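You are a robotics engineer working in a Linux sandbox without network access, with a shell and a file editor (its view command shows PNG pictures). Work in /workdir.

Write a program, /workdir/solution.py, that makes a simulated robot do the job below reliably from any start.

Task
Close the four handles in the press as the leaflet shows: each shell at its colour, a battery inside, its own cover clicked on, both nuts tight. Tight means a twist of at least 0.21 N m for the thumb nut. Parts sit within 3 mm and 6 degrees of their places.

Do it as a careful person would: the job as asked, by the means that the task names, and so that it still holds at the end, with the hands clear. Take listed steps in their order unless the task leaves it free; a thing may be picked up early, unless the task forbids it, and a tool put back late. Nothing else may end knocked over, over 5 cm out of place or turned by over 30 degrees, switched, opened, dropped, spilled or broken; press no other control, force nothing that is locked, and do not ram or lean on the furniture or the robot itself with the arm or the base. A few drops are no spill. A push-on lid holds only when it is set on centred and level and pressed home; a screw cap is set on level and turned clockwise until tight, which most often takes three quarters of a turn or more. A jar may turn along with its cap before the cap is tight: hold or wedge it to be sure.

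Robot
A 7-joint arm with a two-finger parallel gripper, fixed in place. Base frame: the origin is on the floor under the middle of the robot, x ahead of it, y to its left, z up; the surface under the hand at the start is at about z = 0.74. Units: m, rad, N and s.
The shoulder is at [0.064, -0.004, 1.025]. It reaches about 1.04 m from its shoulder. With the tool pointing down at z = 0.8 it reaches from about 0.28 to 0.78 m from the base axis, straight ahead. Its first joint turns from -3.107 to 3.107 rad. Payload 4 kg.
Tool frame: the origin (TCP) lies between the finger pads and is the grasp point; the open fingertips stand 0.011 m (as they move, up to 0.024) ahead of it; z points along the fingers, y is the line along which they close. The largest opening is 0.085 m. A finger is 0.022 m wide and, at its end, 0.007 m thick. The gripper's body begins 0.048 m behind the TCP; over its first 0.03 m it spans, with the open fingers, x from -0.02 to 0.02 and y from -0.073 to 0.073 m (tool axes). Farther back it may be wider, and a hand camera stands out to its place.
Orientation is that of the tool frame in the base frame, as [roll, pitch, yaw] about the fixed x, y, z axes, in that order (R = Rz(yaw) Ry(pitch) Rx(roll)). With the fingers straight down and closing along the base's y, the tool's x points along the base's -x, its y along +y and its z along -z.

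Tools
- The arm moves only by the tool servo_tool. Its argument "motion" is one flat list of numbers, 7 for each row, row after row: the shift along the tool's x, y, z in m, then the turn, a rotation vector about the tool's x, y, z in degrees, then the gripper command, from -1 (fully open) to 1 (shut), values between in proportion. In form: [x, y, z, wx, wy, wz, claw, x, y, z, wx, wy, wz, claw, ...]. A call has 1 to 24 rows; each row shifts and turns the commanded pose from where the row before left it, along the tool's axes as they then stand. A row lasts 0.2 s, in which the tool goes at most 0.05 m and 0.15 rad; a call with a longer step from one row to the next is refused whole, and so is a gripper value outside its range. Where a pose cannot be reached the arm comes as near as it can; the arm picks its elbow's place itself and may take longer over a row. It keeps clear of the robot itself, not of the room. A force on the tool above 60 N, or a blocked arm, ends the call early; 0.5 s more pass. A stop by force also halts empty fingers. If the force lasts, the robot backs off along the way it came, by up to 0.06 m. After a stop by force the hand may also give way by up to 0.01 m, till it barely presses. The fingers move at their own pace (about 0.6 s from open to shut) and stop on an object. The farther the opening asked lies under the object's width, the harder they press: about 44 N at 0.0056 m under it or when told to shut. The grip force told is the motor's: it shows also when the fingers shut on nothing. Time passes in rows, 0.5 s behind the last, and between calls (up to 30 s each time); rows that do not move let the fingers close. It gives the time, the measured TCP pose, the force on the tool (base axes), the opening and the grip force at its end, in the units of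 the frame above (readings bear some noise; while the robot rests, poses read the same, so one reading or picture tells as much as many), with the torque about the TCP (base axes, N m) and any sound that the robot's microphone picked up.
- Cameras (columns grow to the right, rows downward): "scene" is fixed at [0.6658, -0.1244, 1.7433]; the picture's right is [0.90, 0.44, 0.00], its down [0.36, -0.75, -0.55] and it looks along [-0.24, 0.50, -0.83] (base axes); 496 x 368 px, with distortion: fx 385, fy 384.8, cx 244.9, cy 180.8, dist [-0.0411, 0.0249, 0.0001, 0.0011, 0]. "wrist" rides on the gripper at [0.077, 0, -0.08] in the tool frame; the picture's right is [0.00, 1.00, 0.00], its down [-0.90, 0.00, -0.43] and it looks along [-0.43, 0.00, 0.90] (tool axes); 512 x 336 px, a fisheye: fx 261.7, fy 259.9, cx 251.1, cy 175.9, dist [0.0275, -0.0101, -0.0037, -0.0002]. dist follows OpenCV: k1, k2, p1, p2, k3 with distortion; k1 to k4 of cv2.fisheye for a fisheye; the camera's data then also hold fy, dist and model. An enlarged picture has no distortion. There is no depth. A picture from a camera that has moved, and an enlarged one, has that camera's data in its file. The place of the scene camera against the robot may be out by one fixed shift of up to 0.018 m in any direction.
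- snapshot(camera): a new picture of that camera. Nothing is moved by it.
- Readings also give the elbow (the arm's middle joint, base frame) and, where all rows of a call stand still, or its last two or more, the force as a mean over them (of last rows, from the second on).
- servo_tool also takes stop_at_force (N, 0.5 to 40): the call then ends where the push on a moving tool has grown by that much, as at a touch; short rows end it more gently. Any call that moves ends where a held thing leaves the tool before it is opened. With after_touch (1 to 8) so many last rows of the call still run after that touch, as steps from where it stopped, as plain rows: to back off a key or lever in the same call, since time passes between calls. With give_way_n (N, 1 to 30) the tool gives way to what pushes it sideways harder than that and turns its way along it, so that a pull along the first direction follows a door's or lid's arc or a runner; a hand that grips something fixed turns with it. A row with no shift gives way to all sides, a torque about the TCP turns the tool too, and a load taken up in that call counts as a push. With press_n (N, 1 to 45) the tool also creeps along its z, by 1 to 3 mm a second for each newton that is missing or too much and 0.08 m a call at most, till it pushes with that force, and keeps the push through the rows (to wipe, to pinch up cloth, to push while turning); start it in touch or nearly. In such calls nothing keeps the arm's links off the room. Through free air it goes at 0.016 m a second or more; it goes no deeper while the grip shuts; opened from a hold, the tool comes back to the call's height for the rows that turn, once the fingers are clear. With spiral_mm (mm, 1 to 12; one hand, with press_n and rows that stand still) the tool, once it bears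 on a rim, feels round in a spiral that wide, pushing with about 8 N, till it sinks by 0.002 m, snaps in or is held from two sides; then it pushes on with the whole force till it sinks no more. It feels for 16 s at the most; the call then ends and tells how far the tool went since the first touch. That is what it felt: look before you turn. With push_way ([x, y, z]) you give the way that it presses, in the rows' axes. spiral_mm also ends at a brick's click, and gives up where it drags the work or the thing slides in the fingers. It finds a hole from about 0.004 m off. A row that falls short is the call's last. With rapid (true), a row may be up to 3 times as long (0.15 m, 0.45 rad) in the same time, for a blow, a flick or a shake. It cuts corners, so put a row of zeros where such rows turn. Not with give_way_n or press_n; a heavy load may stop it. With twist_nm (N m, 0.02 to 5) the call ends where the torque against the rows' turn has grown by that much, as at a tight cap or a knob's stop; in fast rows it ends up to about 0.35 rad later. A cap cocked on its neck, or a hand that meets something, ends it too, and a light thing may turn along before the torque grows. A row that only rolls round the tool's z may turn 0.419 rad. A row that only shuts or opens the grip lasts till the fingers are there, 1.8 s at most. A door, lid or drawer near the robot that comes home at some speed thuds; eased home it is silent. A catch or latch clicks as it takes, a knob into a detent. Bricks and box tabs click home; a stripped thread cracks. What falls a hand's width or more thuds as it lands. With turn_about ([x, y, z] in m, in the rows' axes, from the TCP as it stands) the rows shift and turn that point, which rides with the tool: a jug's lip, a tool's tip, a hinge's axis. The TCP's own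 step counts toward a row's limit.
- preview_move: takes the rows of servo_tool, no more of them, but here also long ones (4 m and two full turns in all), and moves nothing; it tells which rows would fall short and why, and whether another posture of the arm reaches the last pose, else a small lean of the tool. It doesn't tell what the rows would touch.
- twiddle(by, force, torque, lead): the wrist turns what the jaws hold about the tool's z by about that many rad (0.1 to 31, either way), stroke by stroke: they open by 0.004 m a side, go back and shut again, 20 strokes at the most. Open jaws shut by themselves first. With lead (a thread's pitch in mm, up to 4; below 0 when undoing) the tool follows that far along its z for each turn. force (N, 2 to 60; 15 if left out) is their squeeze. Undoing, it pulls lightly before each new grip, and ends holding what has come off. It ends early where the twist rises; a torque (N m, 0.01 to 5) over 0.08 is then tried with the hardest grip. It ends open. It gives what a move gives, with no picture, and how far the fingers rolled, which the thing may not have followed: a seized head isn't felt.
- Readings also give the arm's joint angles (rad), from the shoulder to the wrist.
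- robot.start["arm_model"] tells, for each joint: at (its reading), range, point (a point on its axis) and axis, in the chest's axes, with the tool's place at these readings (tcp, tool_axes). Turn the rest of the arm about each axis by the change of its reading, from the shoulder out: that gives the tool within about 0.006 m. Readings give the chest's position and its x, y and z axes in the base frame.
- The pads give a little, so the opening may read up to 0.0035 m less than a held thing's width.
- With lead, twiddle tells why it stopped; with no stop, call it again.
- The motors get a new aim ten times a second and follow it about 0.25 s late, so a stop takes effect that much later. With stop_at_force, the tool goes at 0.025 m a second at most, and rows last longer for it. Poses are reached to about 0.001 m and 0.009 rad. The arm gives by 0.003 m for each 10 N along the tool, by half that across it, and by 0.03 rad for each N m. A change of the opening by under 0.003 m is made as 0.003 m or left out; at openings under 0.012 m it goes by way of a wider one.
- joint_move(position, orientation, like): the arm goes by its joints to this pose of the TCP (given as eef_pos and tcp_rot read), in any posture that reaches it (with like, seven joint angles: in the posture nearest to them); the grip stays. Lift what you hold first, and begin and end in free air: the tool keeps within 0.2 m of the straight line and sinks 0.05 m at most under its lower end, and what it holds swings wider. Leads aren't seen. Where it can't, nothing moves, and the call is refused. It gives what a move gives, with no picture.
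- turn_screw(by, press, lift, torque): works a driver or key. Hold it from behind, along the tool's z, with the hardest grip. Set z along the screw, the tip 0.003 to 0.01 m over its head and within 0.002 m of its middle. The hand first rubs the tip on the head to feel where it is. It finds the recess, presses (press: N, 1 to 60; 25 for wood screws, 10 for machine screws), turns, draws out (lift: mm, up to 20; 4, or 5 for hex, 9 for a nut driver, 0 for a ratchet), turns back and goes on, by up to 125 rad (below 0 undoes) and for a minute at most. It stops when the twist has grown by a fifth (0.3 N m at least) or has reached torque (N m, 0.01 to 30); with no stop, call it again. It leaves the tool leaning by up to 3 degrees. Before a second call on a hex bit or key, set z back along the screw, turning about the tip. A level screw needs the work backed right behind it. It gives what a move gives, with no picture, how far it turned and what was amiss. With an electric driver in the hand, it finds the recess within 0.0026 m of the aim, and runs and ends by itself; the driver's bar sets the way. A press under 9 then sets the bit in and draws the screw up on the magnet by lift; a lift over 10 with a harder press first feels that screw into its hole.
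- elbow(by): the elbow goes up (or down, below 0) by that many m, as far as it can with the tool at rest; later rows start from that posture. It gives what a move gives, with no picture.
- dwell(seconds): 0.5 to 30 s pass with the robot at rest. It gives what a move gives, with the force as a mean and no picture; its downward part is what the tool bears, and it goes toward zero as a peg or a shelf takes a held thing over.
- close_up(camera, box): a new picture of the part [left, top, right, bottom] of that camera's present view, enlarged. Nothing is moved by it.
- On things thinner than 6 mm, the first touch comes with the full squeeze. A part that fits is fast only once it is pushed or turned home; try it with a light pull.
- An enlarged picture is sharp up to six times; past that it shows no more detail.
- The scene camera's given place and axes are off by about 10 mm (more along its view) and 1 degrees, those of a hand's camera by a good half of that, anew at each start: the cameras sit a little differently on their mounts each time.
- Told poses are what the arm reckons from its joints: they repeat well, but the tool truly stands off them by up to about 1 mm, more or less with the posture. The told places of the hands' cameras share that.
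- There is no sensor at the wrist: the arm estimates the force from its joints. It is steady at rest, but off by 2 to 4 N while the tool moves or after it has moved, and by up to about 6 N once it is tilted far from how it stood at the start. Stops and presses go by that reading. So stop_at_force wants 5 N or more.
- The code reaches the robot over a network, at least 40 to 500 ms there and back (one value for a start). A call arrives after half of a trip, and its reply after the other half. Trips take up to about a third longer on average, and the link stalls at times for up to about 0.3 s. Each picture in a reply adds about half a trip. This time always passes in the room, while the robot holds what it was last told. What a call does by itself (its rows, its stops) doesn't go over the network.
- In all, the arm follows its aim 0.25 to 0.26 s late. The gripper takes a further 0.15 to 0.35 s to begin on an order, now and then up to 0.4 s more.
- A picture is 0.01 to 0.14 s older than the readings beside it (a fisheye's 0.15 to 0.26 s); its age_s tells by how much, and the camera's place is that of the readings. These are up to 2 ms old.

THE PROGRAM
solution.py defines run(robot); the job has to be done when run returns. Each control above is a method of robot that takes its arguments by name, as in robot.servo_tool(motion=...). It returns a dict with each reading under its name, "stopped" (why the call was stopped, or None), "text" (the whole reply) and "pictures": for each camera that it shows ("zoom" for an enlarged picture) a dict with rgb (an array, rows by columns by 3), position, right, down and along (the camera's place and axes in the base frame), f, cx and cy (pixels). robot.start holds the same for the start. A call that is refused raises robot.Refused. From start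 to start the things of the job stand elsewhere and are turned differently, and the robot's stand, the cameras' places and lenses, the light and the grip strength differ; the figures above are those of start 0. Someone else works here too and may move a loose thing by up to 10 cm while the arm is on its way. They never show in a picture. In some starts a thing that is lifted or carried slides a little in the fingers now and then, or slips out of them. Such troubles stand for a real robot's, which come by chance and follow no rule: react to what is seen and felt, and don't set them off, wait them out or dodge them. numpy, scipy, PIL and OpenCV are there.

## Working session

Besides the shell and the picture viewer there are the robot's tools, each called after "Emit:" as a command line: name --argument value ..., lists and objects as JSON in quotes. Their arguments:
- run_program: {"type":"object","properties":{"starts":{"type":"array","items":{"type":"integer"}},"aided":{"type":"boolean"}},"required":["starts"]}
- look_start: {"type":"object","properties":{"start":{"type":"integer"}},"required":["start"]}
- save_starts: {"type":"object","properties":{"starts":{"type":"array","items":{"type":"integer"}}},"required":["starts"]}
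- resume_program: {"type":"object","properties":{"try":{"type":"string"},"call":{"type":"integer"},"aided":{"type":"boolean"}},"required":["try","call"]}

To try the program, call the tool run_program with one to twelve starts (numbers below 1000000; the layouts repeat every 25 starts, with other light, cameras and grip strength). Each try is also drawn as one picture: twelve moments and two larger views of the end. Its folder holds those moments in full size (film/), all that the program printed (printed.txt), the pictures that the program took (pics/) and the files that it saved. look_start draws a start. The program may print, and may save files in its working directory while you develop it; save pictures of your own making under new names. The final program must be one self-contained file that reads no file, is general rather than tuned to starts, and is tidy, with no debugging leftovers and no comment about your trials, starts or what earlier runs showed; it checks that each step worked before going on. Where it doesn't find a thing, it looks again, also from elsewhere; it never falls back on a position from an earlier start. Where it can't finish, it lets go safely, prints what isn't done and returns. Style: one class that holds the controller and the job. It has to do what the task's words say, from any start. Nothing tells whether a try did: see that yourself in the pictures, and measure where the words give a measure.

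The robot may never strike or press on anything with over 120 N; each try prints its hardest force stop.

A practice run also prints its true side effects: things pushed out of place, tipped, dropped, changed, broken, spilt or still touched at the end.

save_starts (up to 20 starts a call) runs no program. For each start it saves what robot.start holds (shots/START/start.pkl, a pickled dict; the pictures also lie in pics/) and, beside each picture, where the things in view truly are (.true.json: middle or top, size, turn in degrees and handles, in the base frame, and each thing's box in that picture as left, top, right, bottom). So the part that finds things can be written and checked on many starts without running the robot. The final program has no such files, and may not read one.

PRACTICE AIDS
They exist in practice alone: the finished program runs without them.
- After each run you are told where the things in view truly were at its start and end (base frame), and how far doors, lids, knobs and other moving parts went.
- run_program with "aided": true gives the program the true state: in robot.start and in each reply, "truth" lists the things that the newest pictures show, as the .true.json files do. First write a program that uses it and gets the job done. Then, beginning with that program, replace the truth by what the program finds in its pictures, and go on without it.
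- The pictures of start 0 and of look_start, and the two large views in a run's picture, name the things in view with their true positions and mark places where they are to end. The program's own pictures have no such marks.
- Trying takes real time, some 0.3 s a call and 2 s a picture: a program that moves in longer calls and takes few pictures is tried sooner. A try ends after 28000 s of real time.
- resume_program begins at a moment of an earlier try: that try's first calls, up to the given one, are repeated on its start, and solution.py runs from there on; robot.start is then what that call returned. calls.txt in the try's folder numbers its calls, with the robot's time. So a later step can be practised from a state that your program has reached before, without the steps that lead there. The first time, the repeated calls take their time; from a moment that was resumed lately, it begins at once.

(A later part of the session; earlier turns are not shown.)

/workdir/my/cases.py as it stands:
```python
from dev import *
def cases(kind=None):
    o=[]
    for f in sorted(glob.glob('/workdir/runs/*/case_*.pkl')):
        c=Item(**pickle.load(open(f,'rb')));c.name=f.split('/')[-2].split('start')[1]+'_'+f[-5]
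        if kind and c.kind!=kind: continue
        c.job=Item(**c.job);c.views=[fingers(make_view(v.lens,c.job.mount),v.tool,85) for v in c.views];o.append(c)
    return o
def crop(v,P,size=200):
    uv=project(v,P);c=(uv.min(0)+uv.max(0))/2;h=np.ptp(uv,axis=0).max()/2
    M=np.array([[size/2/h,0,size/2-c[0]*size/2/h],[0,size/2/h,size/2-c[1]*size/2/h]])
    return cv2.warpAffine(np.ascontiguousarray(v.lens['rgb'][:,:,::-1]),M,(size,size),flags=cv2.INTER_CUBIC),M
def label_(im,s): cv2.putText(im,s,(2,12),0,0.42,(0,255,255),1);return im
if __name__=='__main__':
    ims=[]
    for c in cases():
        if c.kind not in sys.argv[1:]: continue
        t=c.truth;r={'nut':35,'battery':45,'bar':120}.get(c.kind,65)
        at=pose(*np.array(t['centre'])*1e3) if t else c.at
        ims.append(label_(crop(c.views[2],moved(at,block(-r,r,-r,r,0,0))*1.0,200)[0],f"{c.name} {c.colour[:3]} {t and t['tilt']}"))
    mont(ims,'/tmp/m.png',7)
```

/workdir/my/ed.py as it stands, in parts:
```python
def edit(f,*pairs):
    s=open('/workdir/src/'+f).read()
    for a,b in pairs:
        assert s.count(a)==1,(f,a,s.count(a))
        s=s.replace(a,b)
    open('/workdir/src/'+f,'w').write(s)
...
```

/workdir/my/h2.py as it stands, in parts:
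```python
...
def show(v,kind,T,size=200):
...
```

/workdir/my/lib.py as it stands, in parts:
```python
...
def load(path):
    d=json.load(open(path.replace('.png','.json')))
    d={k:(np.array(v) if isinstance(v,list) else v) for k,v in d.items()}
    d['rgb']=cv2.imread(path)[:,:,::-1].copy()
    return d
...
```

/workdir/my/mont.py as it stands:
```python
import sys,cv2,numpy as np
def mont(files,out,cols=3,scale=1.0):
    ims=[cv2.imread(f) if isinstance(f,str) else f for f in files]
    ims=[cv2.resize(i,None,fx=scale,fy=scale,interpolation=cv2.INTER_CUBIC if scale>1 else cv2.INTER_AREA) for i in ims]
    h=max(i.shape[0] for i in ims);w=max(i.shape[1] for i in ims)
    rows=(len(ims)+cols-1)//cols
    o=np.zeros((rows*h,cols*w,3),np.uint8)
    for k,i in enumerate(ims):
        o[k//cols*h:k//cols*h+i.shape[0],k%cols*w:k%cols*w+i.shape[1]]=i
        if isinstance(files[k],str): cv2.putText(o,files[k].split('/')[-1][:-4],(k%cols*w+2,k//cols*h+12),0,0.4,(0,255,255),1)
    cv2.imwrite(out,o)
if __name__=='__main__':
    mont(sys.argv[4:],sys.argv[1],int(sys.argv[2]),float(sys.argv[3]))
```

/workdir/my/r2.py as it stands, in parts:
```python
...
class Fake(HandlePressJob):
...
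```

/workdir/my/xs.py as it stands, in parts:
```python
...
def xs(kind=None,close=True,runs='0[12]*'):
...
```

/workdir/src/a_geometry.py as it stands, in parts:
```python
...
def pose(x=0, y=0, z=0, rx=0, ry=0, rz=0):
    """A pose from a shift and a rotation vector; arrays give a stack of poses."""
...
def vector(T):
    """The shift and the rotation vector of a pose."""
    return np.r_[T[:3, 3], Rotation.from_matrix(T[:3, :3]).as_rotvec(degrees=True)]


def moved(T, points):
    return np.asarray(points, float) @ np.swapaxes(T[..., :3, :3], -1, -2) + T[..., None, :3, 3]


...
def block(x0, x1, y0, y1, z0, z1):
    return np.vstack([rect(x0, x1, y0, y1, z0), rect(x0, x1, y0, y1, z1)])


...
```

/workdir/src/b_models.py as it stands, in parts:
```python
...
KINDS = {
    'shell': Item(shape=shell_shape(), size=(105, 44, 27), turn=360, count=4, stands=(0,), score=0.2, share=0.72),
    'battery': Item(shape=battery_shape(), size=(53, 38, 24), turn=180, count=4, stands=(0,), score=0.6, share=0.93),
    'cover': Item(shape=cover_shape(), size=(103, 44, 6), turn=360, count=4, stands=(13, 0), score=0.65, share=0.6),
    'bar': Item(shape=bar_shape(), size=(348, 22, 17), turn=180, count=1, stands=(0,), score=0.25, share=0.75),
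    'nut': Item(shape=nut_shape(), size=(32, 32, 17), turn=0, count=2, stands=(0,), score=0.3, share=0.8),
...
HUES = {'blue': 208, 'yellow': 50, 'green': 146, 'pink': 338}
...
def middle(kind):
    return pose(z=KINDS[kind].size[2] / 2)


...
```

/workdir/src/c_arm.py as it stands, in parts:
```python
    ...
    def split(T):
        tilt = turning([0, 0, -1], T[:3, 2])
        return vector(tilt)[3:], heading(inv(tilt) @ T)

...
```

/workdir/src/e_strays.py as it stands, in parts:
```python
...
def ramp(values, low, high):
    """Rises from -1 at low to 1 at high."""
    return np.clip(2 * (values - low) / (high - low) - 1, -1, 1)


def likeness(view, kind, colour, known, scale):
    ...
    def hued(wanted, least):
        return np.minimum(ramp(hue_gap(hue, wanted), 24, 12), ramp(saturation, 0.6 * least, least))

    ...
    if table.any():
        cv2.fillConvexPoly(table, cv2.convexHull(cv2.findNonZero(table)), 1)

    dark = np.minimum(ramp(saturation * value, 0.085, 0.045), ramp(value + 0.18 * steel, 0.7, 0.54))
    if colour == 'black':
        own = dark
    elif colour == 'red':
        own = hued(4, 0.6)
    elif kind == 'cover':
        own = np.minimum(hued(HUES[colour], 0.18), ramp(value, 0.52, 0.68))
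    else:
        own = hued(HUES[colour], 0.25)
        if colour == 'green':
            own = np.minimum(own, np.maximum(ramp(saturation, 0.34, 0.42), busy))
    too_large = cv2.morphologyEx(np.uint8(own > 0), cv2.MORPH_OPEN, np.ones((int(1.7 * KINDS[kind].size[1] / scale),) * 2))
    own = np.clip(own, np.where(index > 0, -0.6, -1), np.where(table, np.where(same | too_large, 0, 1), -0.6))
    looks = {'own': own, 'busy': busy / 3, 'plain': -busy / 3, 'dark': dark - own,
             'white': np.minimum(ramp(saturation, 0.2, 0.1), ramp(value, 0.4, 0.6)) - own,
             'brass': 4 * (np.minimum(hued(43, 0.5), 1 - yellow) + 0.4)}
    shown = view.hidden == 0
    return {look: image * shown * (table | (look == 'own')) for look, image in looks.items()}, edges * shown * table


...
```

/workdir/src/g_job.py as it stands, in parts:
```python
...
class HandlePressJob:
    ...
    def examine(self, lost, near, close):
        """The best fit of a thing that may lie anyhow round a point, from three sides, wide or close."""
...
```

```bash
cd /workdir; cat my/dev_log.py my/v1.py my/r2.py my/ev my/lg my/xs.py my/build.sh; ls runs | tail -15
```

```text
# ================= development logging (never part of the final program)
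import time as _time, traceback as _tb, pickle as _pk
np.set_printoptions(precision=1, suppress=True, linewidth=200)
_log = open('log.txt', 'w')
_S = Item(n=0, t=0, depth=0, job=None, truth=None, cpu=0)
def L(*a):
    print(f'{_S.n:4d} {_S.t:6.1f} ' + '  ' * _S.depth + ' '.join(str(x) for x in a), file=_log, flush=True)
def _rel(T):
    j = _S.job
    if T is None: return None
    if j is None or j.press is None: return vector(T)
    P = inv(j.press) @ T
    if P[2, 2] < 0: P = P @ DOWN
    h = heading(P)
    return np.r_[P[:3, 3], vector(pose(rz=-h) @ P)[3:5], h]
def _s(x):
    if isinstance(x, np.ndarray) and x.shape == (4, 4): return str(_rel(x))
    if isinstance(x, Item):
        if hasattr(x, 'lens'): return 'view'
        if hasattr(x, 'kind'): return f'<{x.colour} {x.kind} {getattr(x, "state", "lost")}{" tumbled" * int(getattr(x, "tumbled", 0))} {_rel(x.pose)}>'
        if hasattr(x, 'shift'): return f'way {x.shift} {_rel(x.tool)} cost={x.cost:.1f}'
        if hasattr(x, 'hold'): return f'plan({_s(x.thing)} hold={vector(x.hold.pose @ DOWN)} {"rough" if x.hold.hinge is not None else x.hold.height} w={x.hold.width} open={x.hold.opening} goal={x.goal is not None} cost={x.cost:.1f})'
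        if hasattr(x, 'cost'): return 'noplan'
    if isinstance(x, float): return f'{x:.2f}'
    return str(x)[:120]
_D = Item(thing=None, at=None, rnd=None)
def _drop(f, k):
    j = _S.job
    if _D.rnd is None: _D.rnd = np.random.default_rng(int(j.robot.start['pictures']['scene']['rgb'].astype(int).sum()) if 'scene' in j.robot.start['pictures'] else 1)
    if j.held is None: _D.thing = None
    elif j.held is not _D.thing:
        _D.thing = j.held; p = DROP_P[j.held.kind] * (0.2 if j.held.tumbled else 1)
        _D.at = _S.t + _D.rnd.uniform(0.8, 6.5) if _D.rnd.random() < p else None
    if j.held is None or _D.at is None or len(k) > 1: return f(**k)
    rows = np.reshape(k['motion'], (-1, 7)).copy(); r = max(int((_D.at - _S.t) / 0.2), 0)
    if r >= len(rows) or not rows[r:, :3].any(): return f(**k)
    _D.at = None; rows = rows[:r + 3]; rows[r:, 6] = 1 - 2 * min(j.held.hold.width + 14, 85) / 85
    f(motion=rows.ravel().tolist()); o = dict(f(motion=[0, 0, 0, 0, 0, 0, rows[-1, 6]] * 3)); o['stopped'] = 'FORCED DROP: it left the tool'
    return o
def _true(kind, colour, T):
    tr = [x for x in (_S.truth or []) if kind in x['name'].replace('cover rest', '') and (colour in ('black', 'red') or colour in x['name'])]
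    return min(tr, key=lambda x: norm(np.array(x['centre']) * 1e3 - T[:3, 3])) if tr else None
def _sketch(v, kind, T, size=260):
    r = {'nut': 45, 'battery': 55, 'bar': 170}.get(kind, 75)
    uv = project(v, moved(pose(*T[:3, 3]), block(-r, r, -r, r, 0, 0))); c = (uv.min(0) + uv.max(0)) / 2; h = np.ptp(uv, axis=0).max() / 2
    M = np.array([[size / 2 / h, 0, size / 2 - c[0] * size / 2 / h], [0, size / 2 / h, size / 2 - c[1] * size / 2 / h]])
    im = cv2.warpAffine(np.ascontiguousarray(v.lens['rgb'][:, :, ::-1]), M, (size, size), flags=cv2.INTER_CUBIC)
    for P, look in SKETCHES[kind]:
        pc = creases(P, 8); eye = (inv(T) @ v.pose)[:3, 3]
        l, r_ = (pc[:, k] @ eye > np.sum(pc[:, 0] * pc[:, k], 1) + 1e-6 for k in (2, 3))
        for p in pc[l != r_]:
            cv2.polylines(im, [np.int32((project(v, moved(T, p[:2])) @ M[:, :2].T + M[:, 2]) * 16)], False, {'own': (0, 0, 255), 'plain': (255, 255, 0)}.get(look, (255, 0, 255)), 1, cv2.LINE_AA, 4)
    return im
def _examined(self, lost, near, close, o):
    mid = o.pose @ middle(lost.kind); t = _true(lost.kind, lost.colour, mid)
    L('EXAMINE', 'close' if close else 'wide', lost.colour, lost.kind, f'score={o.score:.2f}', moved(inv(self.press), mid[:3, 3])[0], f'tilt={np.degrees(np.arccos(o.pose[2, 2].clip(-1, 1))):.0f}',
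      *([] if not t else ['TRUE err', mid[:3, 3] - np.array(t['centre']) * 1e3, 'tilt', t.get('tilt', 0)]))
    if close: cv2.imwrite(f'x_{_S.n:03d}.jpg', np.hstack([_sketch(v, lost.kind, o.pose) for v in o.views]))
    _pk.dump(dict(lost=lost, near=near, close=close, pose=o.pose, score=o.score, truth=_S.truth, views=[Item(lens=v.lens, tool=v.tool) for v in o.views],
                  job={k: v for k, v in vars(self).items() if k not in ('robot', 'state', 'survey')}), open(f'x_{_S.n:03d}.pkl', 'wb'))
class _Proxy:
    def __init__(s, r): s.r = r; s.start = r.start; s.Refused = r.Refused
    def __getattr__(s, name):
        f = getattr(s.r, name)
        def g(**k):
            try: o = _drop(f, k) if name == 'servo_tool' and 'DROP_P' in globals() else f(**k)
            except Exception as e:
                _S.n += 1; L('REFUSED', name, str(e)[:300]); raise
            _S.n += 1; _S.t = o.get('time', _S.t)
            if o.get('truth'): _S.truth = o['truth']
            kk = {a: b for a, b in k.items() if a not in ('motion', 'position', 'orientation', 'like', 'camera')}
            if 'eef_pos' in o:
                T = pose(*1000 * np.array(o['eef_pos']) + _S.job.bias); T[:3, :3] = Rotation.from_euler('xyz', o['tcp_rot']).as_matrix()
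                L('.', name[:5], len(k.get('motion', [])) // 7 or '', kk or '', _rel(T), f"w={1000*o['grip_width']:.1f} F={np.array(o['contact_force'])} q3={o['joint angles'][2]:.2f} q56={o['joint angles'][4]:.1f},{o['joint angles'][5]:.1f} q7={o['joint angles'][6]:.2f}",
                  *[f'{a}={o[a]}' for a in o if o[a] is not None and a not in ('time','eef_pos','tcp_rot','contact_force','moment','grip_width','grip_force','joint angles','elbow','chest position','chest axes','text','pictures','truth',"joints allow a turn about the tool's z of",'mean force','stops so far')])
            else: L('.', name, kk or '')
            return o
        return g
def _wrap(name):
    f = getattr(HandlePressJob, name)
    def g(self, *a, **k):
        quiet = name in ('plan', 'holding', 'press_shift', 'free_spot', 'measure_in_hand', 'inspect', 'take_note', 'forget', 'observe', 'examine')
        if not quiet: L('>', name, *map(_s, a))
        _S.depth += 1; t = _time.process_time()
        before = self.held.in_hand if name == 'measure_in_hand' else None
        try: o = f(self, *a, **k)
        finally: _S.depth -= 1
        t = f'({_time.process_time() - t:.1f}s)'
        if name == 'holding':
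            if not o: L('! NOT HOLDING')
        elif name == 'press_shift': L('press_shift', vector(inv(self.press) @ o @ self.press))
        elif name == 'measure_in_hand':
            L('in_hand', o, 'change', vector(inv(before) @ self.held.in_hand), 'vs plan', vector(self.held.hold.pose @ self.held.in_hand), _last[0], t)
            _draw(a[0], [(KINDS[self.held.kind].shape, a[0].tool @ self.held.in_hand)], 'hand')
        elif name == 'inspect':
            L('inspect', a[0], None if o is None else vector(inv(a[1]) @ o), _last[0], t)
            if o is not None: _draw(_last[1], [(KINDS[a[0]].shape, o)], 'seat')
        elif name == 'examine': _examined(self, a[0], a[1], k['close'], o)
        elif name == 'free_spot': L('free_spot', None if o is None else (_rel(o.tool), 'lying', _rel(o.lying), 'up', round(o.lying[2, 2], 2), 'drop', round(o.drop), o.gentle), t)
        elif name in ('take_note', 'forget'): L(name, _s(a[0]))
        elif name == 'observe': L('observe', t, {k: len(self.loose(k)) for k in KINDS})
        elif name == 'plan' and any(f.name == 'way_out' for f in _tb.extract_stack()): pass
        else: L('<', name, _s(o), t)
        return o
    setattr(HandlePressJob, name, g)
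_last = [None, None]
_ff = fine_fit
def fine_fit(views, *a, **k):
    o = _ff(views, *a, **k); _last[0] = f'share={o.share:.2f} shown={o.shown:.2f}'; _last[1] = views[0]
    return o
def _draw(v, items, tag):
    im = np.ascontiguousarray(v.lens['rgb'][:, :, ::-1]).copy()
    for shape, T in items:
        for P, c in shape:
            cv2.polylines(im, [np.int32(project(v, moved(T, outline(v, P, T, 3))) * 16)], True, (0, 0, 255), 1, cv2.LINE_AA, 4)
    cv2.imwrite(f'o_{_S.n:03d}_{tag}.jpg', im)
for _n in DEV_WRAP if 'DEV_WRAP' in globals() else ('survey hunt examine recover finish start_thread plan free_spot take holding measure_in_hand press_shift release set_aside insert inspect sits click centre tighten fit_one observe take_note forget swing untwist drag_out way_out').split():
    if hasattr(HandlePressJob, _n): _wrap(_n)
def _dump(job, name): _pk.dump({k: v for k, v in vars(job).items() if k not in ('robot', 'state', 'survey')}, open(name, 'wb'))
def _saver(name):
    f = getattr(HandlePressJob, name)
    def g(self, *a, **k):
        _dump(self, f's_{_S.n:03d}.pkl'); return f(self, *a, **k)
    setattr(HandlePressJob, name, g)
_saver('fit_all'); _saver('fit_one'); _saver('recover')
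def run(robot):
    if 'RESUME' in globals():
        import base64, zlib
        job = HandlePressJob.__new__(HandlePressJob); job.robot, job.state = _Proxy(robot), robot.start
        vars(job).update(_pk.loads(zlib.decompress(base64.b64decode(RESUME)))); _S.job = job; _S.n = RESUME_N
        st = dict(robot.start); st['pictures'] = {'wrist': vars(job).pop('_lens')}; job.robot.start = st
        if RESUME_END: job.aim = job.tool(); job.opening = job.width()
        job.survey = lambda: None
    else:
        job = HandlePressJob(_Proxy(robot)); _S.job = job
    try: TEST(job) if 'TEST' in globals() else job.run()
    except Exception:
        L(_tb.format_exc()); print(_tb.format_exc()[-600:])
    finally:
        L('press', None if job.press is None else vector(job.press), 'mount', vector(job.mount), 'bias', job.bias)
        for t in job.things: L(_s(t))
        _dump(job, 'job.pkl')
from xs import *
from cases import crop
ims=[]
for a in sys.argv[1:]:
  run,n=a.split(':')
  for cl in (True,False):
    for c in xs(runs=run,close=cl):
      if c.name.endswith('_'+n):
        r={'battery':55,'nut':45,'bar':150}.get(c.kind,70)
        at=pose(*np.array(c.t['centre'])*1e3) if c.t and norm(c.err)<60 else pose(*c.pose[:3,3])
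        for v in c.views: ims.append(label_(crop(v,moved(at,block(-r,r,-r,r,0,0)),280)[0],c.name))
        ims+=[show(v,c.kind,c.pose,280) for v in c.views[::2]]
        print(c.name,round(c.score,2),vector(inv(c.job.press)@c.pose),c.t)
mont(ims,'/workdir/my/tmp.png',5)
from xs import *
import sys
class Fake(HandlePressJob):
    def __init__(s,c): vars(s).update(vars(c.job)); s.vs=list(c.views); s.misses=0; s.state={'joint angles':[0]*7}
    def travel(s,T): pass
    def look(s,at=None): return s.vs.pop(0)
    def observe(s,v): pass
if __name__=='__main__':
  from multiprocessing import Pool
  def one(c):
    j=Fake(c);t0=time.time();f=j.examine(c.lost,c.near,c.close)
    mid=f.pose@middle(c.kind)
    return f"{c.name} {c.colour[:3]} {c.kind} {c.score:.2f}->{f.score:.2f} at {moved(inv(j.press),mid[:3,3])[0].round()} err {(mid[:3,3]-np.array(c.t['centre'])*1e3).round(1) if c.t else None} tilt {np.degrees(np.arccos(f.pose[2,2])):.0f}/{c.ttilt} {time.time()-t0:.0f}s"
  cs=[c for cl in (True,False) for c in xs(close=cl,runs=sys.argv[1]) if c.name in sys.argv[2:] or len(sys.argv)==2]
  def idx(k): return one(cs[k])
  with Pool(4) as p:
    for r in p.imap(idx,range(len(cs))): print(r,flush=True)
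#!/bin/sh
# ev run [from to]: the events round drops
awk -v a=${2:-0} -v b=${3:-9999} '$1>=a && $1<=b' /workdir/runs/$1/log.txt | grep -e "${G:-left \|EXAMINE close\|> take\|free_spot\|< insert False\|< take False\|< sits False\|< click False\|< centre False\|< tighten False\|thread False\|rose above\|REFUSED\|Traceback\|noplan\|< way_out\|< untwist\|passed its limit\|< hunt None}" | sed 's/  */ /g; s/\[ /[/g; s/ \. servo.*stopped=/ /; s/> take plan(//; s/ loose//; s/^ *\([0-9]*\) [0-9.]* /\1 /' | cut -c1-${W:-170}
#!/bin/sh
# lg run from to [grep pattern]
awk -v a=$2 -v b=$3 '$1>=a && $1<=b' /workdir/runs/$1/log.txt | grep -v '< plan\|snapshot\|close_up\|> take\|< take plan\|release\|home_in\|> sits\|< fit_one' | grep -e "${4:-.}" | sed 's/stopped=stopped in row [0-9]*: the force on the tool changed.*/TOUCH/; s/  */ /g' | cut -c1-${W:-190}
from dev import *
from h2 import show
from cases import label_
def xs(kind=None,close=True,runs='0[12]*'):
    for f in sorted(glob.glob(f'/workdir/runs/{runs}/x_*.pkl')):
        c=Item(**pickle.load(open(f,'rb')))
        if c.close!=close or kind and c.lost.kind!=kind: continue
        c.name=f.split('/')[-2].replace('_start','s')[1:]+'_'+f[-7:-4];c.kind=c.lost.kind;c.colour=c.lost.colour
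        c.job=Item(**c.job);c.views=[fingers(make_view(v.lens,c.job.mount),v.tool,85) for v in c.views]
        if c.job.leaflet is not None: c.views=[without(v,[moved(c.job.leaflet,LEAFLET)]) for v in c.views]
        mid=c.pose@middle(c.kind)
        tr=[x for x in (c.truth or []) if c.kind in x['name'].replace('cover rest','') and (c.colour in('black','red') or c.colour in x['name'])]
        c.t=min(tr,key=lambda x:norm(np.array(x['centre'])*1e3-mid[:3,3])) if tr else None
        c.err=None if not tr else mid[:3,3]-np.array(c.t['centre'])*1e3
        c.tilt=np.degrees(np.arccos(c.pose[2,2].clip(-1,1)));c.ttilt=c.t and c.t.get('tilt',0)
        yield c
#!/bin/sh
cd /workdir; if [ "$1" = final ]; then cat src/*.py > solution.py; else cat src/*.py my/dev_log.py > solution.py; fi; python3 -B -c "import ast;ast.parse(open('solution.py').read())"; wc -l solution.py
018_start85
018_start86
019_start79
020_start100
020_start101
020_start102
020_start103
020_start104
020_start105
020_start106
020_start107
020_start108
020_start109
020_start110
020_start111
```

```bash
cd /workdir/my; python3 v1.py 020_start102:230; ./lg 020_start102 205 240
```

```text
20s102_230 0.53 [-171.5   -70.36   13.19   85.83   98.19   54.81] {'name': 'yellow handle cover', 'centre': [0.54, -0.049, 0.776], 'size': [0.102, 0.044, 0.006], 'yaw': 1.0, 'tilt': 100, 'foot_top_z': [0.753, 0.798]}
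 205 587.3 in_hand True change [-0.3 -0.3 0. 0.3 -0.1 -0.1] vs plan [-1.3 -0.3 -0.7 0.3 -0.1 -0.1] share=0.93 shown=0.72 (0.5s)
 205 587.3 press_shift [-0.4 -0.1 -0.2 0. 0. 0. ]
 206 590.4 . servo 5 [ 1.9 35.9 59.3 -0.5 -0.2 0.1] w=43.2 F=[ 0.5 -0.7 -0.8] q3=-0.26 q56=0.3,0.8 q7=-0.33
 207 591.9 . servo 2 {'stop_at_force': 11} [ 2.4 35.8 48.2 -0.5 -0.3 0.1] w=43.2 F=[-1.7 -0.9 6.8] q3=-0.26 q56=0.3,0.8 q7=-0.33
 207 591.9 < insert True (0.7s)
 208 594.2 . servo 3 [ 2.5 35.7 48.2 -0.5 -0.3 0.1] w=51.8 F=[ 0.2 -1. -0.5] q3=-0.25 q56=0.3,0.8 q7=-0.33
 209 596.4 . servo 6 [ 2.4 35.9 88.7 -0.5 -0.3 0.1] w=51.8 F=[ 0.8 0. -1.2] q3=-0.27 q56=0.2,0.9 q7=-0.31
 209 596.4 > finish <green cover loose [ 6.6 35.4 27.2 0. 0. -0. ]> namespace(nest=namespace(colour='green', y=35, shell=array([[ 1. , 0. , 0. , 563.6],
 210 596.4 press_shift [-0.4 -0.2 0.3 0. 0. 0. ]
 210 596.4 inspect cover [ 0.4 0.1 1. 0.1 -0.9 0. ] share=0.86 shown=0.87 (0.1s)
 210 596.4 < sits True (0.1s)
 210 596.4 > click [ 6.6 35.4 27.2 0. 0. -0. ]
 211 599.4 . servo 3 [ 2.3 35.9 88.5 -0.5 -0.3 0.1] w=0.0 F=[ 1. 0.1 -1.7] q3=-0.27 q56=0.2,0.9 q7=-0.31
 212 601.1 . servo 3 [-2.1 35.8 66.5 -0.1 0.1 0.1] w=0.0 F=[ 1.6 0.4 -1.4] q3=-0.27 q56=0.2,0.8 q7=-0.31
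 213 602.7 . servo 2 {'stop_at_force': 7} [-1.3 35.4 58.7 -0.1 0.1 0.1] w=0.0 F=[-0.4 0.9 -0.9] q3=-0.26 q56=0.2,0.8 q7=-0.31 TOUCH
 214 605.2 . servo 8 {'press_n': 18} [-1.8 35.3 56.9 -0.1 -0.3 0.1] w=0.0 F=[-5.3 -0.2 17.8] q3=-0.26 q56=0.2,0.8 q7=-0.31 heard=snap
 215 607.5 . servo 7 [ -1.6 35.8 106.8 -0.1 -0.2 0.1] w=0.0 F=[ 0.1 -1.1 -1.5] q3=-0.28 q56=0.2,0.9 q7=-0.29
 215 607.5 < click True (0.0s)
 215 607.5 < finish None (0.1s)
 215 607.5 > fit_one plan(<yellow cover loose [ -90.3 -250.8 -0.7 0. 0. 1.5]> hold=[-5. 0. 19.7 -0. 0. 0. ] -2 w=44 open=62 goal=True cost=0.3)
 216 611.0 . servo 11 [ -95.2 -251.4 79.1 -0. -0.2 1.3] w=62.1 F=[ 1. 0.7 -0.4] q3=-0.29 q56=0.2,0.8 q7=0.33
 217 611.0 observe (5.2s) {'shell': 0, 'battery': 0, 'cover': 2, 'bar': 1, 'nut': 2}
 218 617.6 . servo 4 [ -96.8 -250.5 34.1 -0. -0.1 1.8] w=62.1 F=[ 0.9 -0.2 -0.6] q3=-0.26 q56=0.3,0.7 q7=0.32
 219 619.2 . servo 2 {'stop_at_force': 12} [ -95.9 -250.6 18. -0. -0.1 1.8] w=62.1 F=[ 0.4 -0.4 1.2] q3=-0.25 q56=0.3,0.6 q7=0.31
 220 621.3 . servo 3 [ -96.1 -250.6 18.9 -0.1 -0.1 1.8] w=43.2 F=[ 0.2 -0.8 3.2] q3=-0.25 q56=0.3,0.6 q7=0.31
 221 623.0 . servo 4 [ -96.1 -250.2 53.5 -0. -0.2 1.8] w=43.2 F=[ 1. -3. -0.9] q3=-0.27 q56=0.3,0.7 q7=0.33
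 221 623.0 < take True (0.1s)
 221 623.0 > insert [ 6.5 -35.4 27.2 0. 0. -0. ]
 222 627.9 . servo 16 [-11.8 -66. 100.6 0.1 0.1 0.2] w=57.9 F=[-0.2 -2.3 -0.3] q3=-0.26 q56=0.2,0.9 q7=-0.07 stopped=FORCED DROP: it left the tool
 222 627.9 forget <yellow cover gone [ -91.4 -249.8 -1.8 0. 0. 1.5]>
 223 629.6 . servo 3 [-11.8 -66. 100.5 0.1 0.1 0.2] w=67.8 F=[-0.3 -2. -0.5] q3=-0.26 q56=0.2,0.9 q7=-0.07
 224 631.2 . servo 3 [-12.3 -66.1 120.5 0. -0. 0.2] w=67.8 F=[ 0.5 -0.3 -0.2] q3=-0.29 q56=0.2,0.9 q7=-0.08
 224 631.2 ! NOT HOLDING
 224 631.2 < insert False (0.2s)
 224 631.2 > recover
 224 631.2 > hunt <yellow cover lost [-11.8 -66. 100.6 0.1 0.1 0.2]>
 225 636.0 . servo 19 [ -29.1 -101.8 169.3 0.3 7.9 -115.5] w=85.1 F=[-1.2 -0.4 -1. ] q3=0.15 q56=-0.2,1.0 q7=-1.59
 227 641.3 . servo 18 [ 27.7 -69.8 169.1 -0.3 7.8 -5.8] w=85.1 F=[1.8 0. 0.1] q3=-0.23 q56=0.1,1.3 q7=-0.12
 229 646.6 . servo 18 [-22.5 -27.3 169.5 -0.1 8.1 104.7] w=85.1 F=[ 0.7 -2. -1.8] q3=-0.71 q56=0.6,1.1 q7=1.31
 230 646.6 EXAMINE wide yellow cover score=0.53 [-168.9 -70.1 11.6] tilt=121 TRUE err [-154.8 -2.6 -10.9] tilt 100
 231 652.6 . servo 7 [-173.7 -49.7 145.5 0. 8. 101.3] w=85.1 F=[-0.6 -0.2 -0.9] q3=-0.75 q56=0.5,0.8 q7=1.26
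 233 657.9 . servo 18 [-149.4 -73.4 145.3 -0.2 7.7 -8.8] w=85.1 F=[ 1.3 -1. 0.1] q3=-0.31 q56=0.1,1.0 q7=-0.15
 235 663.1 . servo 18 [-179.7 -88.6 146.1 0.1 7.9 -118.9] w=85.1 F=[ 0. -0.8 -0.2] q3=0.09 q56=-0.2,0.8 q7=-1.54
 236 663.1 EXAMINE close yellow cover score=0.17 [-178.2 -44.9 17.5] tilt=89 TRUE err [-164. 22.6 -5. ] tilt 100
 237 668.7 . servo 9 [ 48.1 -173.2 169.8 0.2 7.8 -122. ] w=85.1 F=[ 0.4 -1.6 -1.2] q3=0.12 q56=-0.2,1.1 q7=-1.66
 239 674.0 . servo 18 [ 107.5 -147.5 169.6 0.1 7.9 -12.1] w=85.1 F=[ 0.8 -1.4 -2. ] q3=-0.23 q56=0.2,1.6 q7=-0.08
```

View /workdir/my/tmp.png

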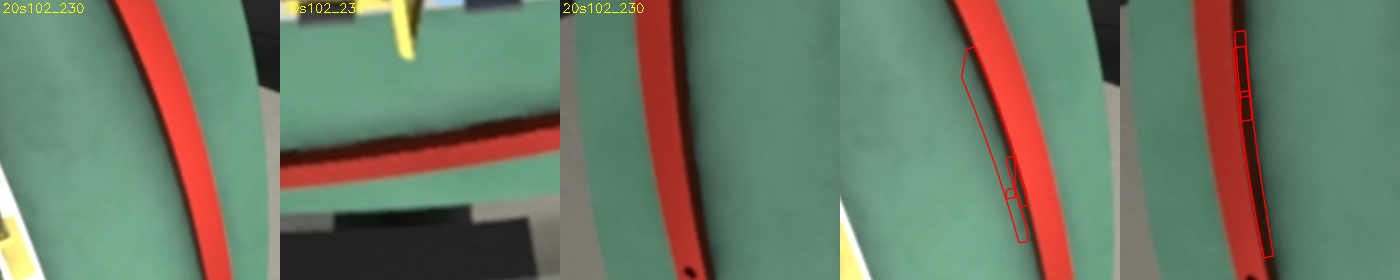

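```bash
cd /workdir/my; cat > v2.py <<'E'
from r2 import *
from cases import crop
c=[c for c in xs(runs='020_start102',close=False) if c.name.endswith('_230')][0]
at=pose(*np.array(c.t['centre'])*1e3)
ims=[crop(v,moved(at,block(-80,80,-80,80,0,0)),400)[0] for v in c.views]
j=Fake(c); f=j.examine(c.lost,at,True)
print(f.score, vector(inv(j.press)@f.pose@middle('cover')))
ims+=[show(v,c.kind,f.pose,400) for v in c.views]
mont(ims,'/workdir/my/tmp.png',3)
E
python3 v2.py
```

```text
0.4213093325762209 [-14.49 -69.89  23.89  80.42   0.62   1.16]
```

View /workdir/my/tmp.png

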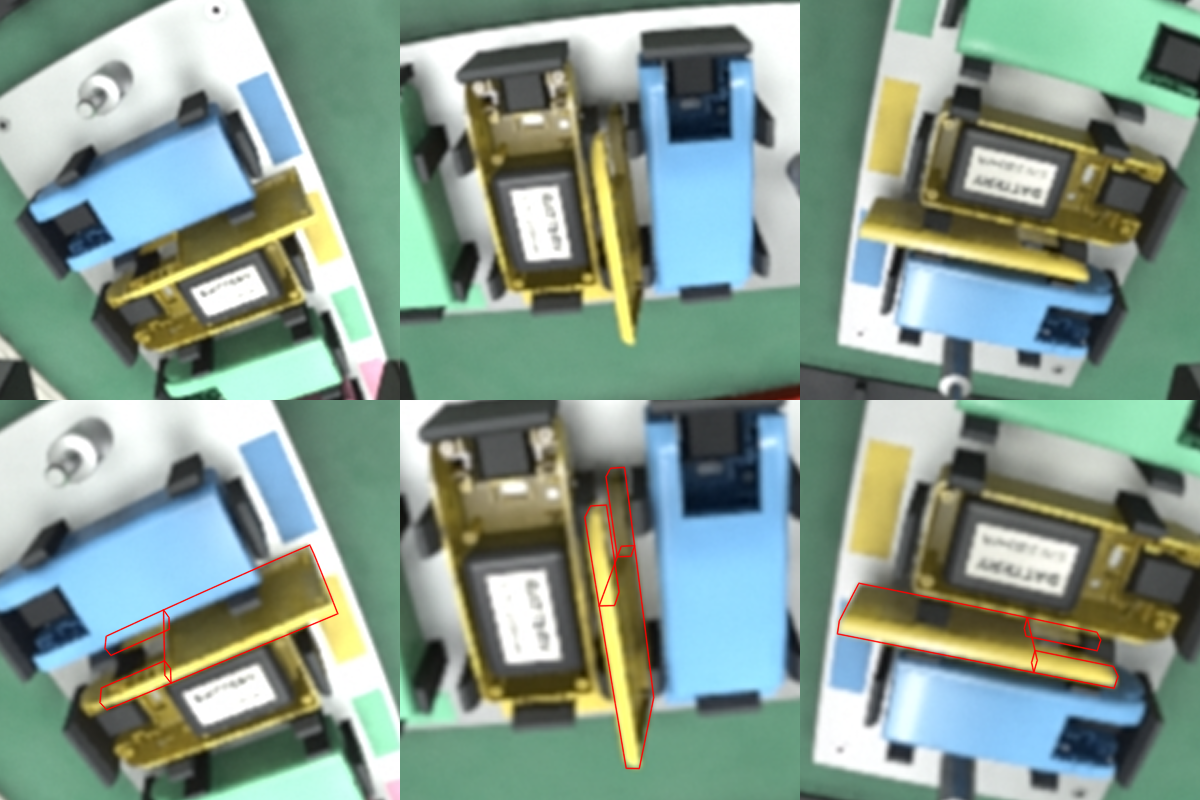

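```bash
cd /workdir/my; nproc; cat dev.py | head -30; cat > r6.py <<'E'
from r2 import *
from multiprocessing import Pool
tag=sys.argv[1]; kinds=sys.argv[2].split(',') if len(sys.argv)>2 else list(KINDS)
cs=[c for cl in (True,False) for c in xs(close=cl,runs='0[12][089]*') if c.t and c.kind in kinds]
def one(k):
    c=cs[k]; j=Fake(c); f=j.examine(c.lost,c.near,c.close)
    mid=f.pose@middle(c.kind); tr=np.array(c.t['centre'])*1e3
    return c.name,(c.kind,c.colour,c.close,round(float(f.score),2),round(float(norm(mid[:3,3]-tr)),1),round(float(np.degrees(np.arccos(f.pose[2,2].clip(-1,1))))),c.ttilt,round(float(norm(c.near[:2,3]-tr[:2]))))
with Pool(4) as p: R=dict(p.map(one,range(len(cs)),1))
pickle.dump(R,open(f'/workdir/my/r6_{tag}.pkl','wb')); print(len(R))
E
cat > r7.py <<'E'
import pickle,sys,numpy as np
Rs=[pickle.load(open(f'/workdir/my/r6_{t}.pkl','rb')) for t in sys.argv[1:]]
names=[n for n in Rs[0] if all(n in R for R in Rs)]
for kind in ('shell','battery','cover','bar','nut'):
  for cl in (True,False):
    out=[]
    for R in Rs:
        rows=[R[n] for n in names if R[n][0]==kind and R[n][2]==cl]
        if not rows: continue
        inview=[r for r in rows if r[7]<(35 if cl else 150)]
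        good=[r[3] for r in rows if r[4]<(8 if cl else 20)]; bad=[r[3] for r in rows if r[4]>=25]
        out.append(f"{sum(r[4]<(8 if cl else 20) for r in inview)}/{len(inview)} good {np.percentile(good,[0,10,50]).round(2) if good else ''} false({len(bad)}) {np.percentile(bad,[50,90,100]).round(2) if bad else ''}")
    if out: print(kind,'close' if cl else 'wide',' | '.join(out))
E
time python3 r6.py base
```

```text
2
import sys,time,pickle,json,glob,re
sys.dont_write_bytecode=True
for f in sorted(glob.glob('/workdir/src/*.py')): exec(compile(open(f).read(),f,'exec'))
np.set_printoptions(precision=2,suppress=True,linewidth=190)
def truth(s):
    th={}
    for c in('scene','wrist'):
        for t in json.load(open(f'/workdir/shots/{s%25}/pics/000_{c}.true.json'))['things']: th[(t['name'],tuple(t['centre']))]=t
    o=[]
    for t in th.values():
        k=[k for k in KINDS if k in t['name'].replace('cover rest','')]
        if k: o.append(Item(kind=k[0],name=t['name'],pose=pose(*np.array(t['centre'][:2])*1e3,t['foot_top_z'][0]*1e3,rz=t['yaw'])))
    return o
def fingers(v,tool,w):
    grow=np.array([-1,1,0,0,0,1]);return without(v,[moved(tool,block(*b+grow)) for b in finger_blocks(w)])
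def draw(v,items,scale=2):
    im=cv2.resize(np.ascontiguousarray(v.lens['rgb'][:,:,::-1]),None,fx=scale,fy=scale,interpolation=cv2.INTER_CUBIC)
    h=cv2.resize(v.hidden,None,fx=scale,fy=scale,interpolation=cv2.INTER_NEAREST);im[h>0]=im[h>0]*0.7+np.array([60,0,0])
    for shape,T in items:
        for P,c in shape:
            uv=(project(v,moved(T,outline(v,P,T,3)))+0.5)*scale-0.5
            cv2.polylines(im,[np.int32(uv*16)],True,(0,0,255),1,cv2.LINE_AA,4)
    return im
from mont import mont
import os
def load_pic(f):
    p=json.load(open(f[:-4]+'.json')); p['rgb']=cv2.imread(f)[:,:,::-1].copy(); return p
def looks(run):
    """call number in log.txt -> picture file"""
    ns=[int(l.split()[0]) for l in open(f'/workdir/runs/{run}/log.txt') if ' . snapshot' in l or ' . close_up' in l]bash:  6629 Killed                     python3 r6.py base

real	2m54.699s
user	0m16.299s
sys	0m41.281s
```

```bash
cd /workdir/my; free -g | head -2; ls /workdir/runs/0*/x_*.pkl | sed 's/_start.*//' | sort | uniq -c; python3 - <<'E'
import re
s=open('xs.py').read()
s=s.replace("def xs(kind=None,close=True,runs='0[12]*'):\n    for f in sorted(glob.glob(f'/workdir/runs/{runs}/x_*.pkl')):","def xs(kind=None,close=True,runs='0[12]*',files=None):\n    for f in files or sorted(glob.glob(f'/workdir/runs/{runs}/x_*.pkl')):")
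s=s.replace("if c.close!=close or","if close is not None and c.close!=close or")
open('xs.py','w').write(s)
E
cat > r6.py <<'E'
import os; os.environ['OMP_NUM_THREADS']=os.environ['OPENBLAS_NUM_THREADS']='1'
from r2 import *
from multiprocessing import Pool
cv2.setNumThreads(1)
tag=sys.argv[1]; kinds=sys.argv[2].split(',') if len(sys.argv)>2 else list(KINDS)
files=sorted(glob.glob('/workdir/runs/018*/x_*.pkl')+glob.glob('/workdir/runs/019*/x_*.pkl')+glob.glob('/workdir/runs/02*/x_*.pkl'))
def one(f):
  for c in xs(close=None,files=[f]):
    if not c.t or c.kind not in kinds: return None
    j=Fake(c); f=j.examine(c.lost,c.near,c.close)
    mid=f.pose@middle(c.kind); tr=np.array(c.t['centre'])*1e3
    return c.name,(c.kind,c.colour,c.close,round(float(f.score),2),round(float(norm(mid[:3,3]-tr)),1),round(float(np.degrees(np.arccos(f.pose[2,2].clip(-1,1))))),c.ttilt,round(float(norm(c.near[:2,3]-tr[:2]))))
with Pool(2) as p: R=dict(r for r in p.map(one,files,1) if r)
pickle.dump(R,open(f'/workdir/my/r6_{tag}.pkl','wb')); print(len(R))
E
time python3 r6.py base
```

```text
               total        used        free      shared  buff/cache   available
Mem:               3           0           3           0           0           3
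    330 /workdir/runs/018
     75 /workdir/runs/020
Still running in the background as job /tmp/bash_jobs.1000/4ce124d7e8a3 (pid 6646).
```

```bash
cd /workdir/my; python3 - <<'E'
from ed import *
edit('e_strays',
("""    elif kind == 'cover':
        own = np.minimum(hued(HUES[colour], 0.18), ramp(value, 0.52, 0.68))
    else:
        own = hued(HUES[colour], 0.25)
        if colour == 'green':
            own = np.minimum(own, np.maximum(ramp(saturation, 0.34, 0.42), busy))
""","""    else:
        unlike_mat = ramp(saturation, 0.34, 0.42) if colour == 'green' else 1
        if kind == 'cover':
            shaded = np.minimum(unlike_mat, np.where(same, -1, 0.4))
            own = np.minimum(hued(HUES[colour], 0.18), np.maximum(shaded, ramp(value, 0.52, 0.68)))
        else:
            own = np.minimum(hued(HUES[colour], 0.25), np.maximum(unlike_mat, busy))
    edges *= cv2.dilate(np.uint8(own > -0.5), np.ones((2 * int(3 / scale + 1) + 1,) * 2))
"""))
E
cat ed.py; git -C /workdir status 2>&1 | head -3
```

```text
def edit(f,*pairs):
    s=open('/workdir/src/'+f).read()
    for a,b in pairs:
        assert s.count(a)==1,(f,a,s.count(a))
        s=s.replace(a,b)
    open('/workdir/src/'+f,'w').write(s)
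def between(f,a,b,new):
    s=open('/workdir/src/'+f).read();i=s.index(a);j=s.index(b,i) if b else len(s)
    open('/workdir/src/'+f,'w').write(s[:i]+new+s[j:])
bash: line 187: git: command not foundTraceback (most recent call last):
  File "<stdin>", line 2, in <module>
  File "/workdir/my/ed.py", line 2, in edit
    s=open('/workdir/src/'+f).read()
      ~~~~^^^^^^^^^^^^^^^^^^^
FileNotFoundError: [Errno 2] No such file or directory: '/workdir/src/e_strays'
```

```bash
cd /workdir/my; cat /tmp/bash_jobs.1000/4ce124d7e8a3/std*|tail -5; python3 r7.py base; cp -r ../src ../my/src_bak1; python3 - <<'E'
from ed import *
edit('e_strays.py',
("""    elif kind == 'cover':
        own = np.minimum(hued(HUES[colour], 0.18), ramp(value, 0.52, 0.68))
    else:
        own = hued(HUES[colour], 0.25)
        if colour == 'green':
            own = np.minimum(own, np.maximum(ramp(saturation, 0.34, 0.42), busy))
""","""    else:
        unlike_mat = ramp(saturation, 0.34, 0.42) if colour == 'green' else 1
        if kind == 'cover':
            shaded = np.minimum(unlike_mat, np.where(same, -1, 0.4))
            own = np.minimum(hued(HUES[colour], 0.18), np.maximum(shaded, ramp(value, 0.52, 0.68)))
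        else:
            own = np.minimum(hued(HUES[colour], 0.25), np.maximum(unlike_mat, busy))
    edges *= cv2.dilate(np.uint8(own > -0.5), np.ones((2 * int(3 / scale + 1) + 1,) * 2))
"""))
E
(python3 r6.py new > r6.out 2>&1; python3 r7.py base new >> r6.out) 
```

```text
               total        used        free      shared  buff/cache   available
Mem:               3           0           3           0           0           3
    330 /workdir/runs/018
     75 /workdir/runs/020
405
shell close 74/74 good [0.79 0.99 1.55] false(0) 
shell wide 74/74 good [0.75 0.99 1.42] false(0) 
battery close 39/40 good [0.62 0.73 1.21] false(10) [-0.3   0.39  1.3 ]
battery wide 38/42 good [0.56 0.82 1.29] false(9) [0.33 0.76 1.25]
cover close 46/46 good [0.93 0.94 1.  ] false(3) [0.19 0.21 0.22]
cover wide 46/50 good [1.03 1.04 1.2 ] false(18) [0.26 0.4  0.55]
bar close 5/6 good [1.22 1.25 1.31] false(0) 
bar wide 5/6 good [1.36 1.4  1.49] false(0) 
nut close 11/11 good [0.98 1.09 1.7 ] false(1) [0.19 0.19 0.19]
nut wide 10/11 good [0.91 1.06 1.57] false(9) [0.29 0.49 0.55]
Still running in the background as job /tmp/bash_jobs.1000/c6cd546db800 (pid 6707).
```

```bash
cd /workdir/my; cat r6.out; cat /tmp/bash_jobs.1000/c6cd546db800/rc; ps aux | grep r6 | head -4; grep -n "unlike_mat" ../src/e_strays.py
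```

```text
405
shell close 74/74 good [0.79 0.99 1.55] false(0)  | 74/74 good [0.78 0.98 1.55] false(0) 
shell wide 74/74 good [0.75 0.99 1.42] false(0)  | 74/74 good [0.72 0.99 1.42] false(0) 
battery close 39/40 good [0.62 0.73 1.21] false(10) [-0.3   0.39  1.3 ] | 39/40 good [0.53 0.67 1.2 ] false(10) [-0.3   0.38  1.3 ]
battery wide 38/42 good [0.56 0.82 1.29] false(9) [0.33 0.76 1.25] | 38/42 good [0.56 0.76 1.29] false(9) [0.32 0.77 1.25]
cover close 46/46 good [0.93 0.94 1.  ] false(3) [0.19 0.21 0.22] | 46/46 good [0.95 0.97 1.03] false(3) [0.15 0.16 0.16]
cover wide 46/50 good [1.03 1.04 1.2 ] false(18) [0.26 0.4  0.55] | 49/50 good [0.52 1.04 1.23] false(12) [0.03 0.29 0.36]
bar close 5/6 good [1.22 1.25 1.31] false(0)  | 6/6 good [1.22 1.22 1.28] false(0) 
bar wide 5/6 good [1.36 1.4  1.49] false(0)  | 5/6 good [1.36 1.38 1.45] false(1) [1.33 1.33 1.33]
nut close 11/11 good [0.98 1.09 1.7 ] false(1) [0.19 0.19 0.19] | 11/11 good [0.98 1.09 1.7 ] false(1) [0.18 0.18 0.18]
nut wide 10/11 good [0.91 1.06 1.57] false(9) [0.29 0.49 0.55] | 10/11 good [0.9  1.06 1.56] false(9) [0.29 0.45 0.5 ]
0
agent     6848  0.0  0.0   4320  2616 ?        S    05:08   0:00 grep r6
74:        unlike_mat = ramp(saturation, 0.34, 0.42) if colour == 'green' else 1
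76:            shaded = np.minimum(unlike_mat, np.where(same, -1, 0.4))
79:            own = np.minimum(hued(HUES[colour], 0.25), np.maximum(unlike_mat, busy))
```

```bash
cd /workdir/my; python3 - <<'E'
import pickle
R=pickle.load(open('r6_new.pkl','rb'))
for n,r in R.items():
    if (r[4]>(8 if r[2] else 20) and r[3]>0.4) or (r[4]<8 and r[3]<0.7): print(n,r)
E
cd /workdir; my/build.sh; echo "DROP_P = dict(shell=0.35, battery=0.35, cover=0.45, bar=0.4, nut=0.4)" >> solution.py
```

```text
18s77_327 ('bar', 'red', False, 1.33, 37.5, 16, 13, 24)
18s83_488 ('nut', 'black', False, 0.44, 596.4, 63, 0, 627)
18s83_513 ('nut', 'black', False, 0.5, 306.3, 59, 0, 404)
18s84_135 ('battery', 'black', True, 0.55, 1.2, 82, 90, 4)
18s84_141 ('battery', 'black', False, 0.56, 5.6, 98, 90, 127)
18s84_147 ('battery', 'black', True, 0.53, 2.0, 97, 90, 2)
18s84_166 ('battery', 'black', False, 0.46, 150.2, 100, 0, 112)
18s84_442 ('battery', 'black', True, 0.68, 1.7, 97, 90, 4)
18s84_467 ('battery', 'black', False, 0.71, 21.9, 18, 0, 87)
18s84_473 ('battery', 'black', True, 0.47, 19.5, 0, 0, 9)
18s84_480 ('battery', 'black', False, 0.65, 293.9, 59, 90, 183)
18s84_486 ('battery', 'black', True, 0.65, 7.1, 87, 90, 2)
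18s84_492 ('battery', 'black', False, 0.92, 22.3, 24, 0, 161)
18s84_577 ('battery', 'black', True, 0.63, 7.5, 87, 90, 4)
18s84_615 ('battery', 'black', True, 0.69, 2.8, 95, 90, 4)
18s85_293 ('battery', 'black', False, 1.25, 112.3, 162, 0, 231)
18s85_299 ('battery', 'black', True, 1.3, 114.4, 176, 0, 106)
20s102_230 ('cover', 'yellow', False, 0.66, 2.9, 81, 100, 3)
20s102_242 ('cover', 'yellow', False, 0.5, 20.1, 73, 100, 111)
20s102_248 ('cover', 'yellow', False, 0.56, 0.8, 90, 100, 168)
20s102_374 ('cover', 'yellow', False, 0.55, 1.0, 90, 100, 168)
1975 solution.py
```

Emit:
run_program --starts '[102,103]' --aided true

```text
start 102: the program ran to its end; ended at 2416 s after 761 calls; force stops 0; side effects: none; picture: runs/021_start102/film.png
truly, at the start (base frame, m): pink handle shell middle [0.659, 0.218, 0.754], turned 84.0 degrees; battery pack middle [0.449, -0.097, 0.752], turned 90.0 degrees; green handle shell middle [0.458, 0.271, 0.754], turned -96.0 degrees; battery pack middle [0.447, 0.095, 0.752], turned 54.0 degrees; yellow handle shell middle [0.578, 0.391, 0.754], turned 109.0 degrees; battery pack middle [0.43, 0.016, 0.752], turned -75.0 degrees; blue handle shell middle [0.371, 0.409, 0.754], turned -171.0 degrees; battery pack middle [0.383, -0.401, 0.752], turned 147.0 degrees; clamp bar middle [0.357, 0.012, 0.748], turned 97.0 degrees; pink handle cover middle [0.467, -0.306, 0.756], turned 2.0 degrees; green handle cover middle [0.611, -0.302, 0.756], turned 2.0 degrees; yellow handle cover middle [0.465, -0.23, 0.756], turned 2.0 degrees; blue handle cover middle [0.608, -0.226, 0.756], turned 2.0 degrees; thumb nut middle [0.499, 0.445, 0.748], turned 176.0 degrees; thumb nut middle [0.532, -0.425, 0.748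], turned 78.0 degrees; cover rest middle [0.539, -0.266, 0.746], turned -88.0 degrees
truly, at the end (base frame, m): pink handle shell middle [0.562, 0.125, 0.767], turned 0.0 degrees; green handle shell middle [0.564, 0.055, 0.767], turned 0.0 degrees; yellow handle shell middle [0.564, -0.015, 0.767], turned 0.0 degrees; blue handle shell middle [0.564, -0.085, 0.767], turned 0.0 degrees; clamp bar middle [0.556, -0.009, 0.796], turned -85.0 degrees; pink handle cover middle [0.561, 0.125, 0.784], turned 0.0 degrees; green handle cover middle [0.563, 0.055, 0.784], turned 0.0 degrees; yellow handle cover middle [0.562, -0.015, 0.784], turned 1.0 degrees; blue handle cover middle [0.562, -0.085, 0.784], turned 0.0 degrees; thumb nut middle [0.551, 0.178, 0.813], turned 148.0 degrees; thumb nut middle [0.551, -0.138, 0.813], turned 58.0 degrees; cover rest middle [0.544, -0.287, 0.746], turned -84.0 degrees; leaflet middle [0.814, 0.088, 0.873], turned -86.0 degrees
Done: four handles are closed and clamped, and both nuts are tight.

start 103: the program ran to its end; ended at 262 s after 85 calls; force stops 0; side effects: none; picture: runs/021_start103/film.png
truly, at the start (base frame, m): pink handle shell middle [0.375, 0.588, 0.754], turned -96.0 degrees; battery pack middle [0.184, 0.43, 0.752], turned -134.0 degrees; green handle shell middle [0.281, 0.484, 0.754], turned 12.0 degrees; battery pack middle [0.504, 0.286, 0.752], turned -41.0 degrees; yellow handle shell middle [0.257, 0.657, 0.754], turned 8.0 degrees; battery pack middle [0.377, 0.321, 0.752], turned -60.0 degrees; blue handle shell middle [0.126, 0.555, 0.754], turned -137.0 degrees; battery pack middle [0.545, 0.082, 0.752], turned 145.0 degrees; clamp bar middle [0.371, 0.241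, 0.748], turned -42.0 degrees; pink handle cover middle [0.674, 0.12, 0.756], turned 41.0 degrees; green handle cover middle [0.782, 0.216, 0.756], turned 41.0 degrees; yellow handle cover middle [0.623, 0.178, 0.756], turned 41.0 degrees; blue handle cover middle [0.732, 0.273, 0.756], turned 41.0 degrees; thumb nut middle [0.195, 0.79, 0.748], turned 48.0 degrees; thumb nut middle [0.863, 0.131, 0.748], turned 16.0 degrees
truly, at the end (base frame, m): pink handle shell middle [0.549, 0.576, 0.765], turned 142.0 degrees; battery pack middle [0.184, 0.43, 0.752], turned -134.0 degrees; green handle shell middle [0.501, 0.437, 0.768], turned 45.0 degrees; battery pack middle [0.504, 0.286, 0.752], turned -41.0 degrees; yellow handle shell middle [0.551, 0.388, 0.768], turned 45.0 degrees; battery pack middle [0.377, 0.321, 0.752], turned -60.0 degrees; blue handle shell middle [0.6, 0.339, 0.768], turned 45.0 degrees; battery pack middle [0.545, 0.082, 0.752], turned 145.0 degrees; clamp bar middle [0.371, 0.241, 0.748], turned -42.0 degrees; pink handle cover middle [0.674, 0.12, 0.756], turned 41.0 degrees; green handle cover middle [0.782, 0.216, 0.756], turned 41.0 degrees; yellow handle cover middle [0.623, 0.178, 0.756], turned 41.0 degrees; blue handle cover middle [0.732, 0.273, 0.756], turned 41.0 degrees; thumb nut middle [0.195, 0.79, 0.748], turned 48.0 degrees; thumb nut middle [0.863, 0.131, 0.748], turned 16.0 degrees; cover rest middle [0.704, 0.198, 0.746], turned -49.0 degrees
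Stopped, as no hold was found on a shell. Not done: 1 x shell, 4 x battery, 4 x cover, 1 x bar, 2 x nut
```

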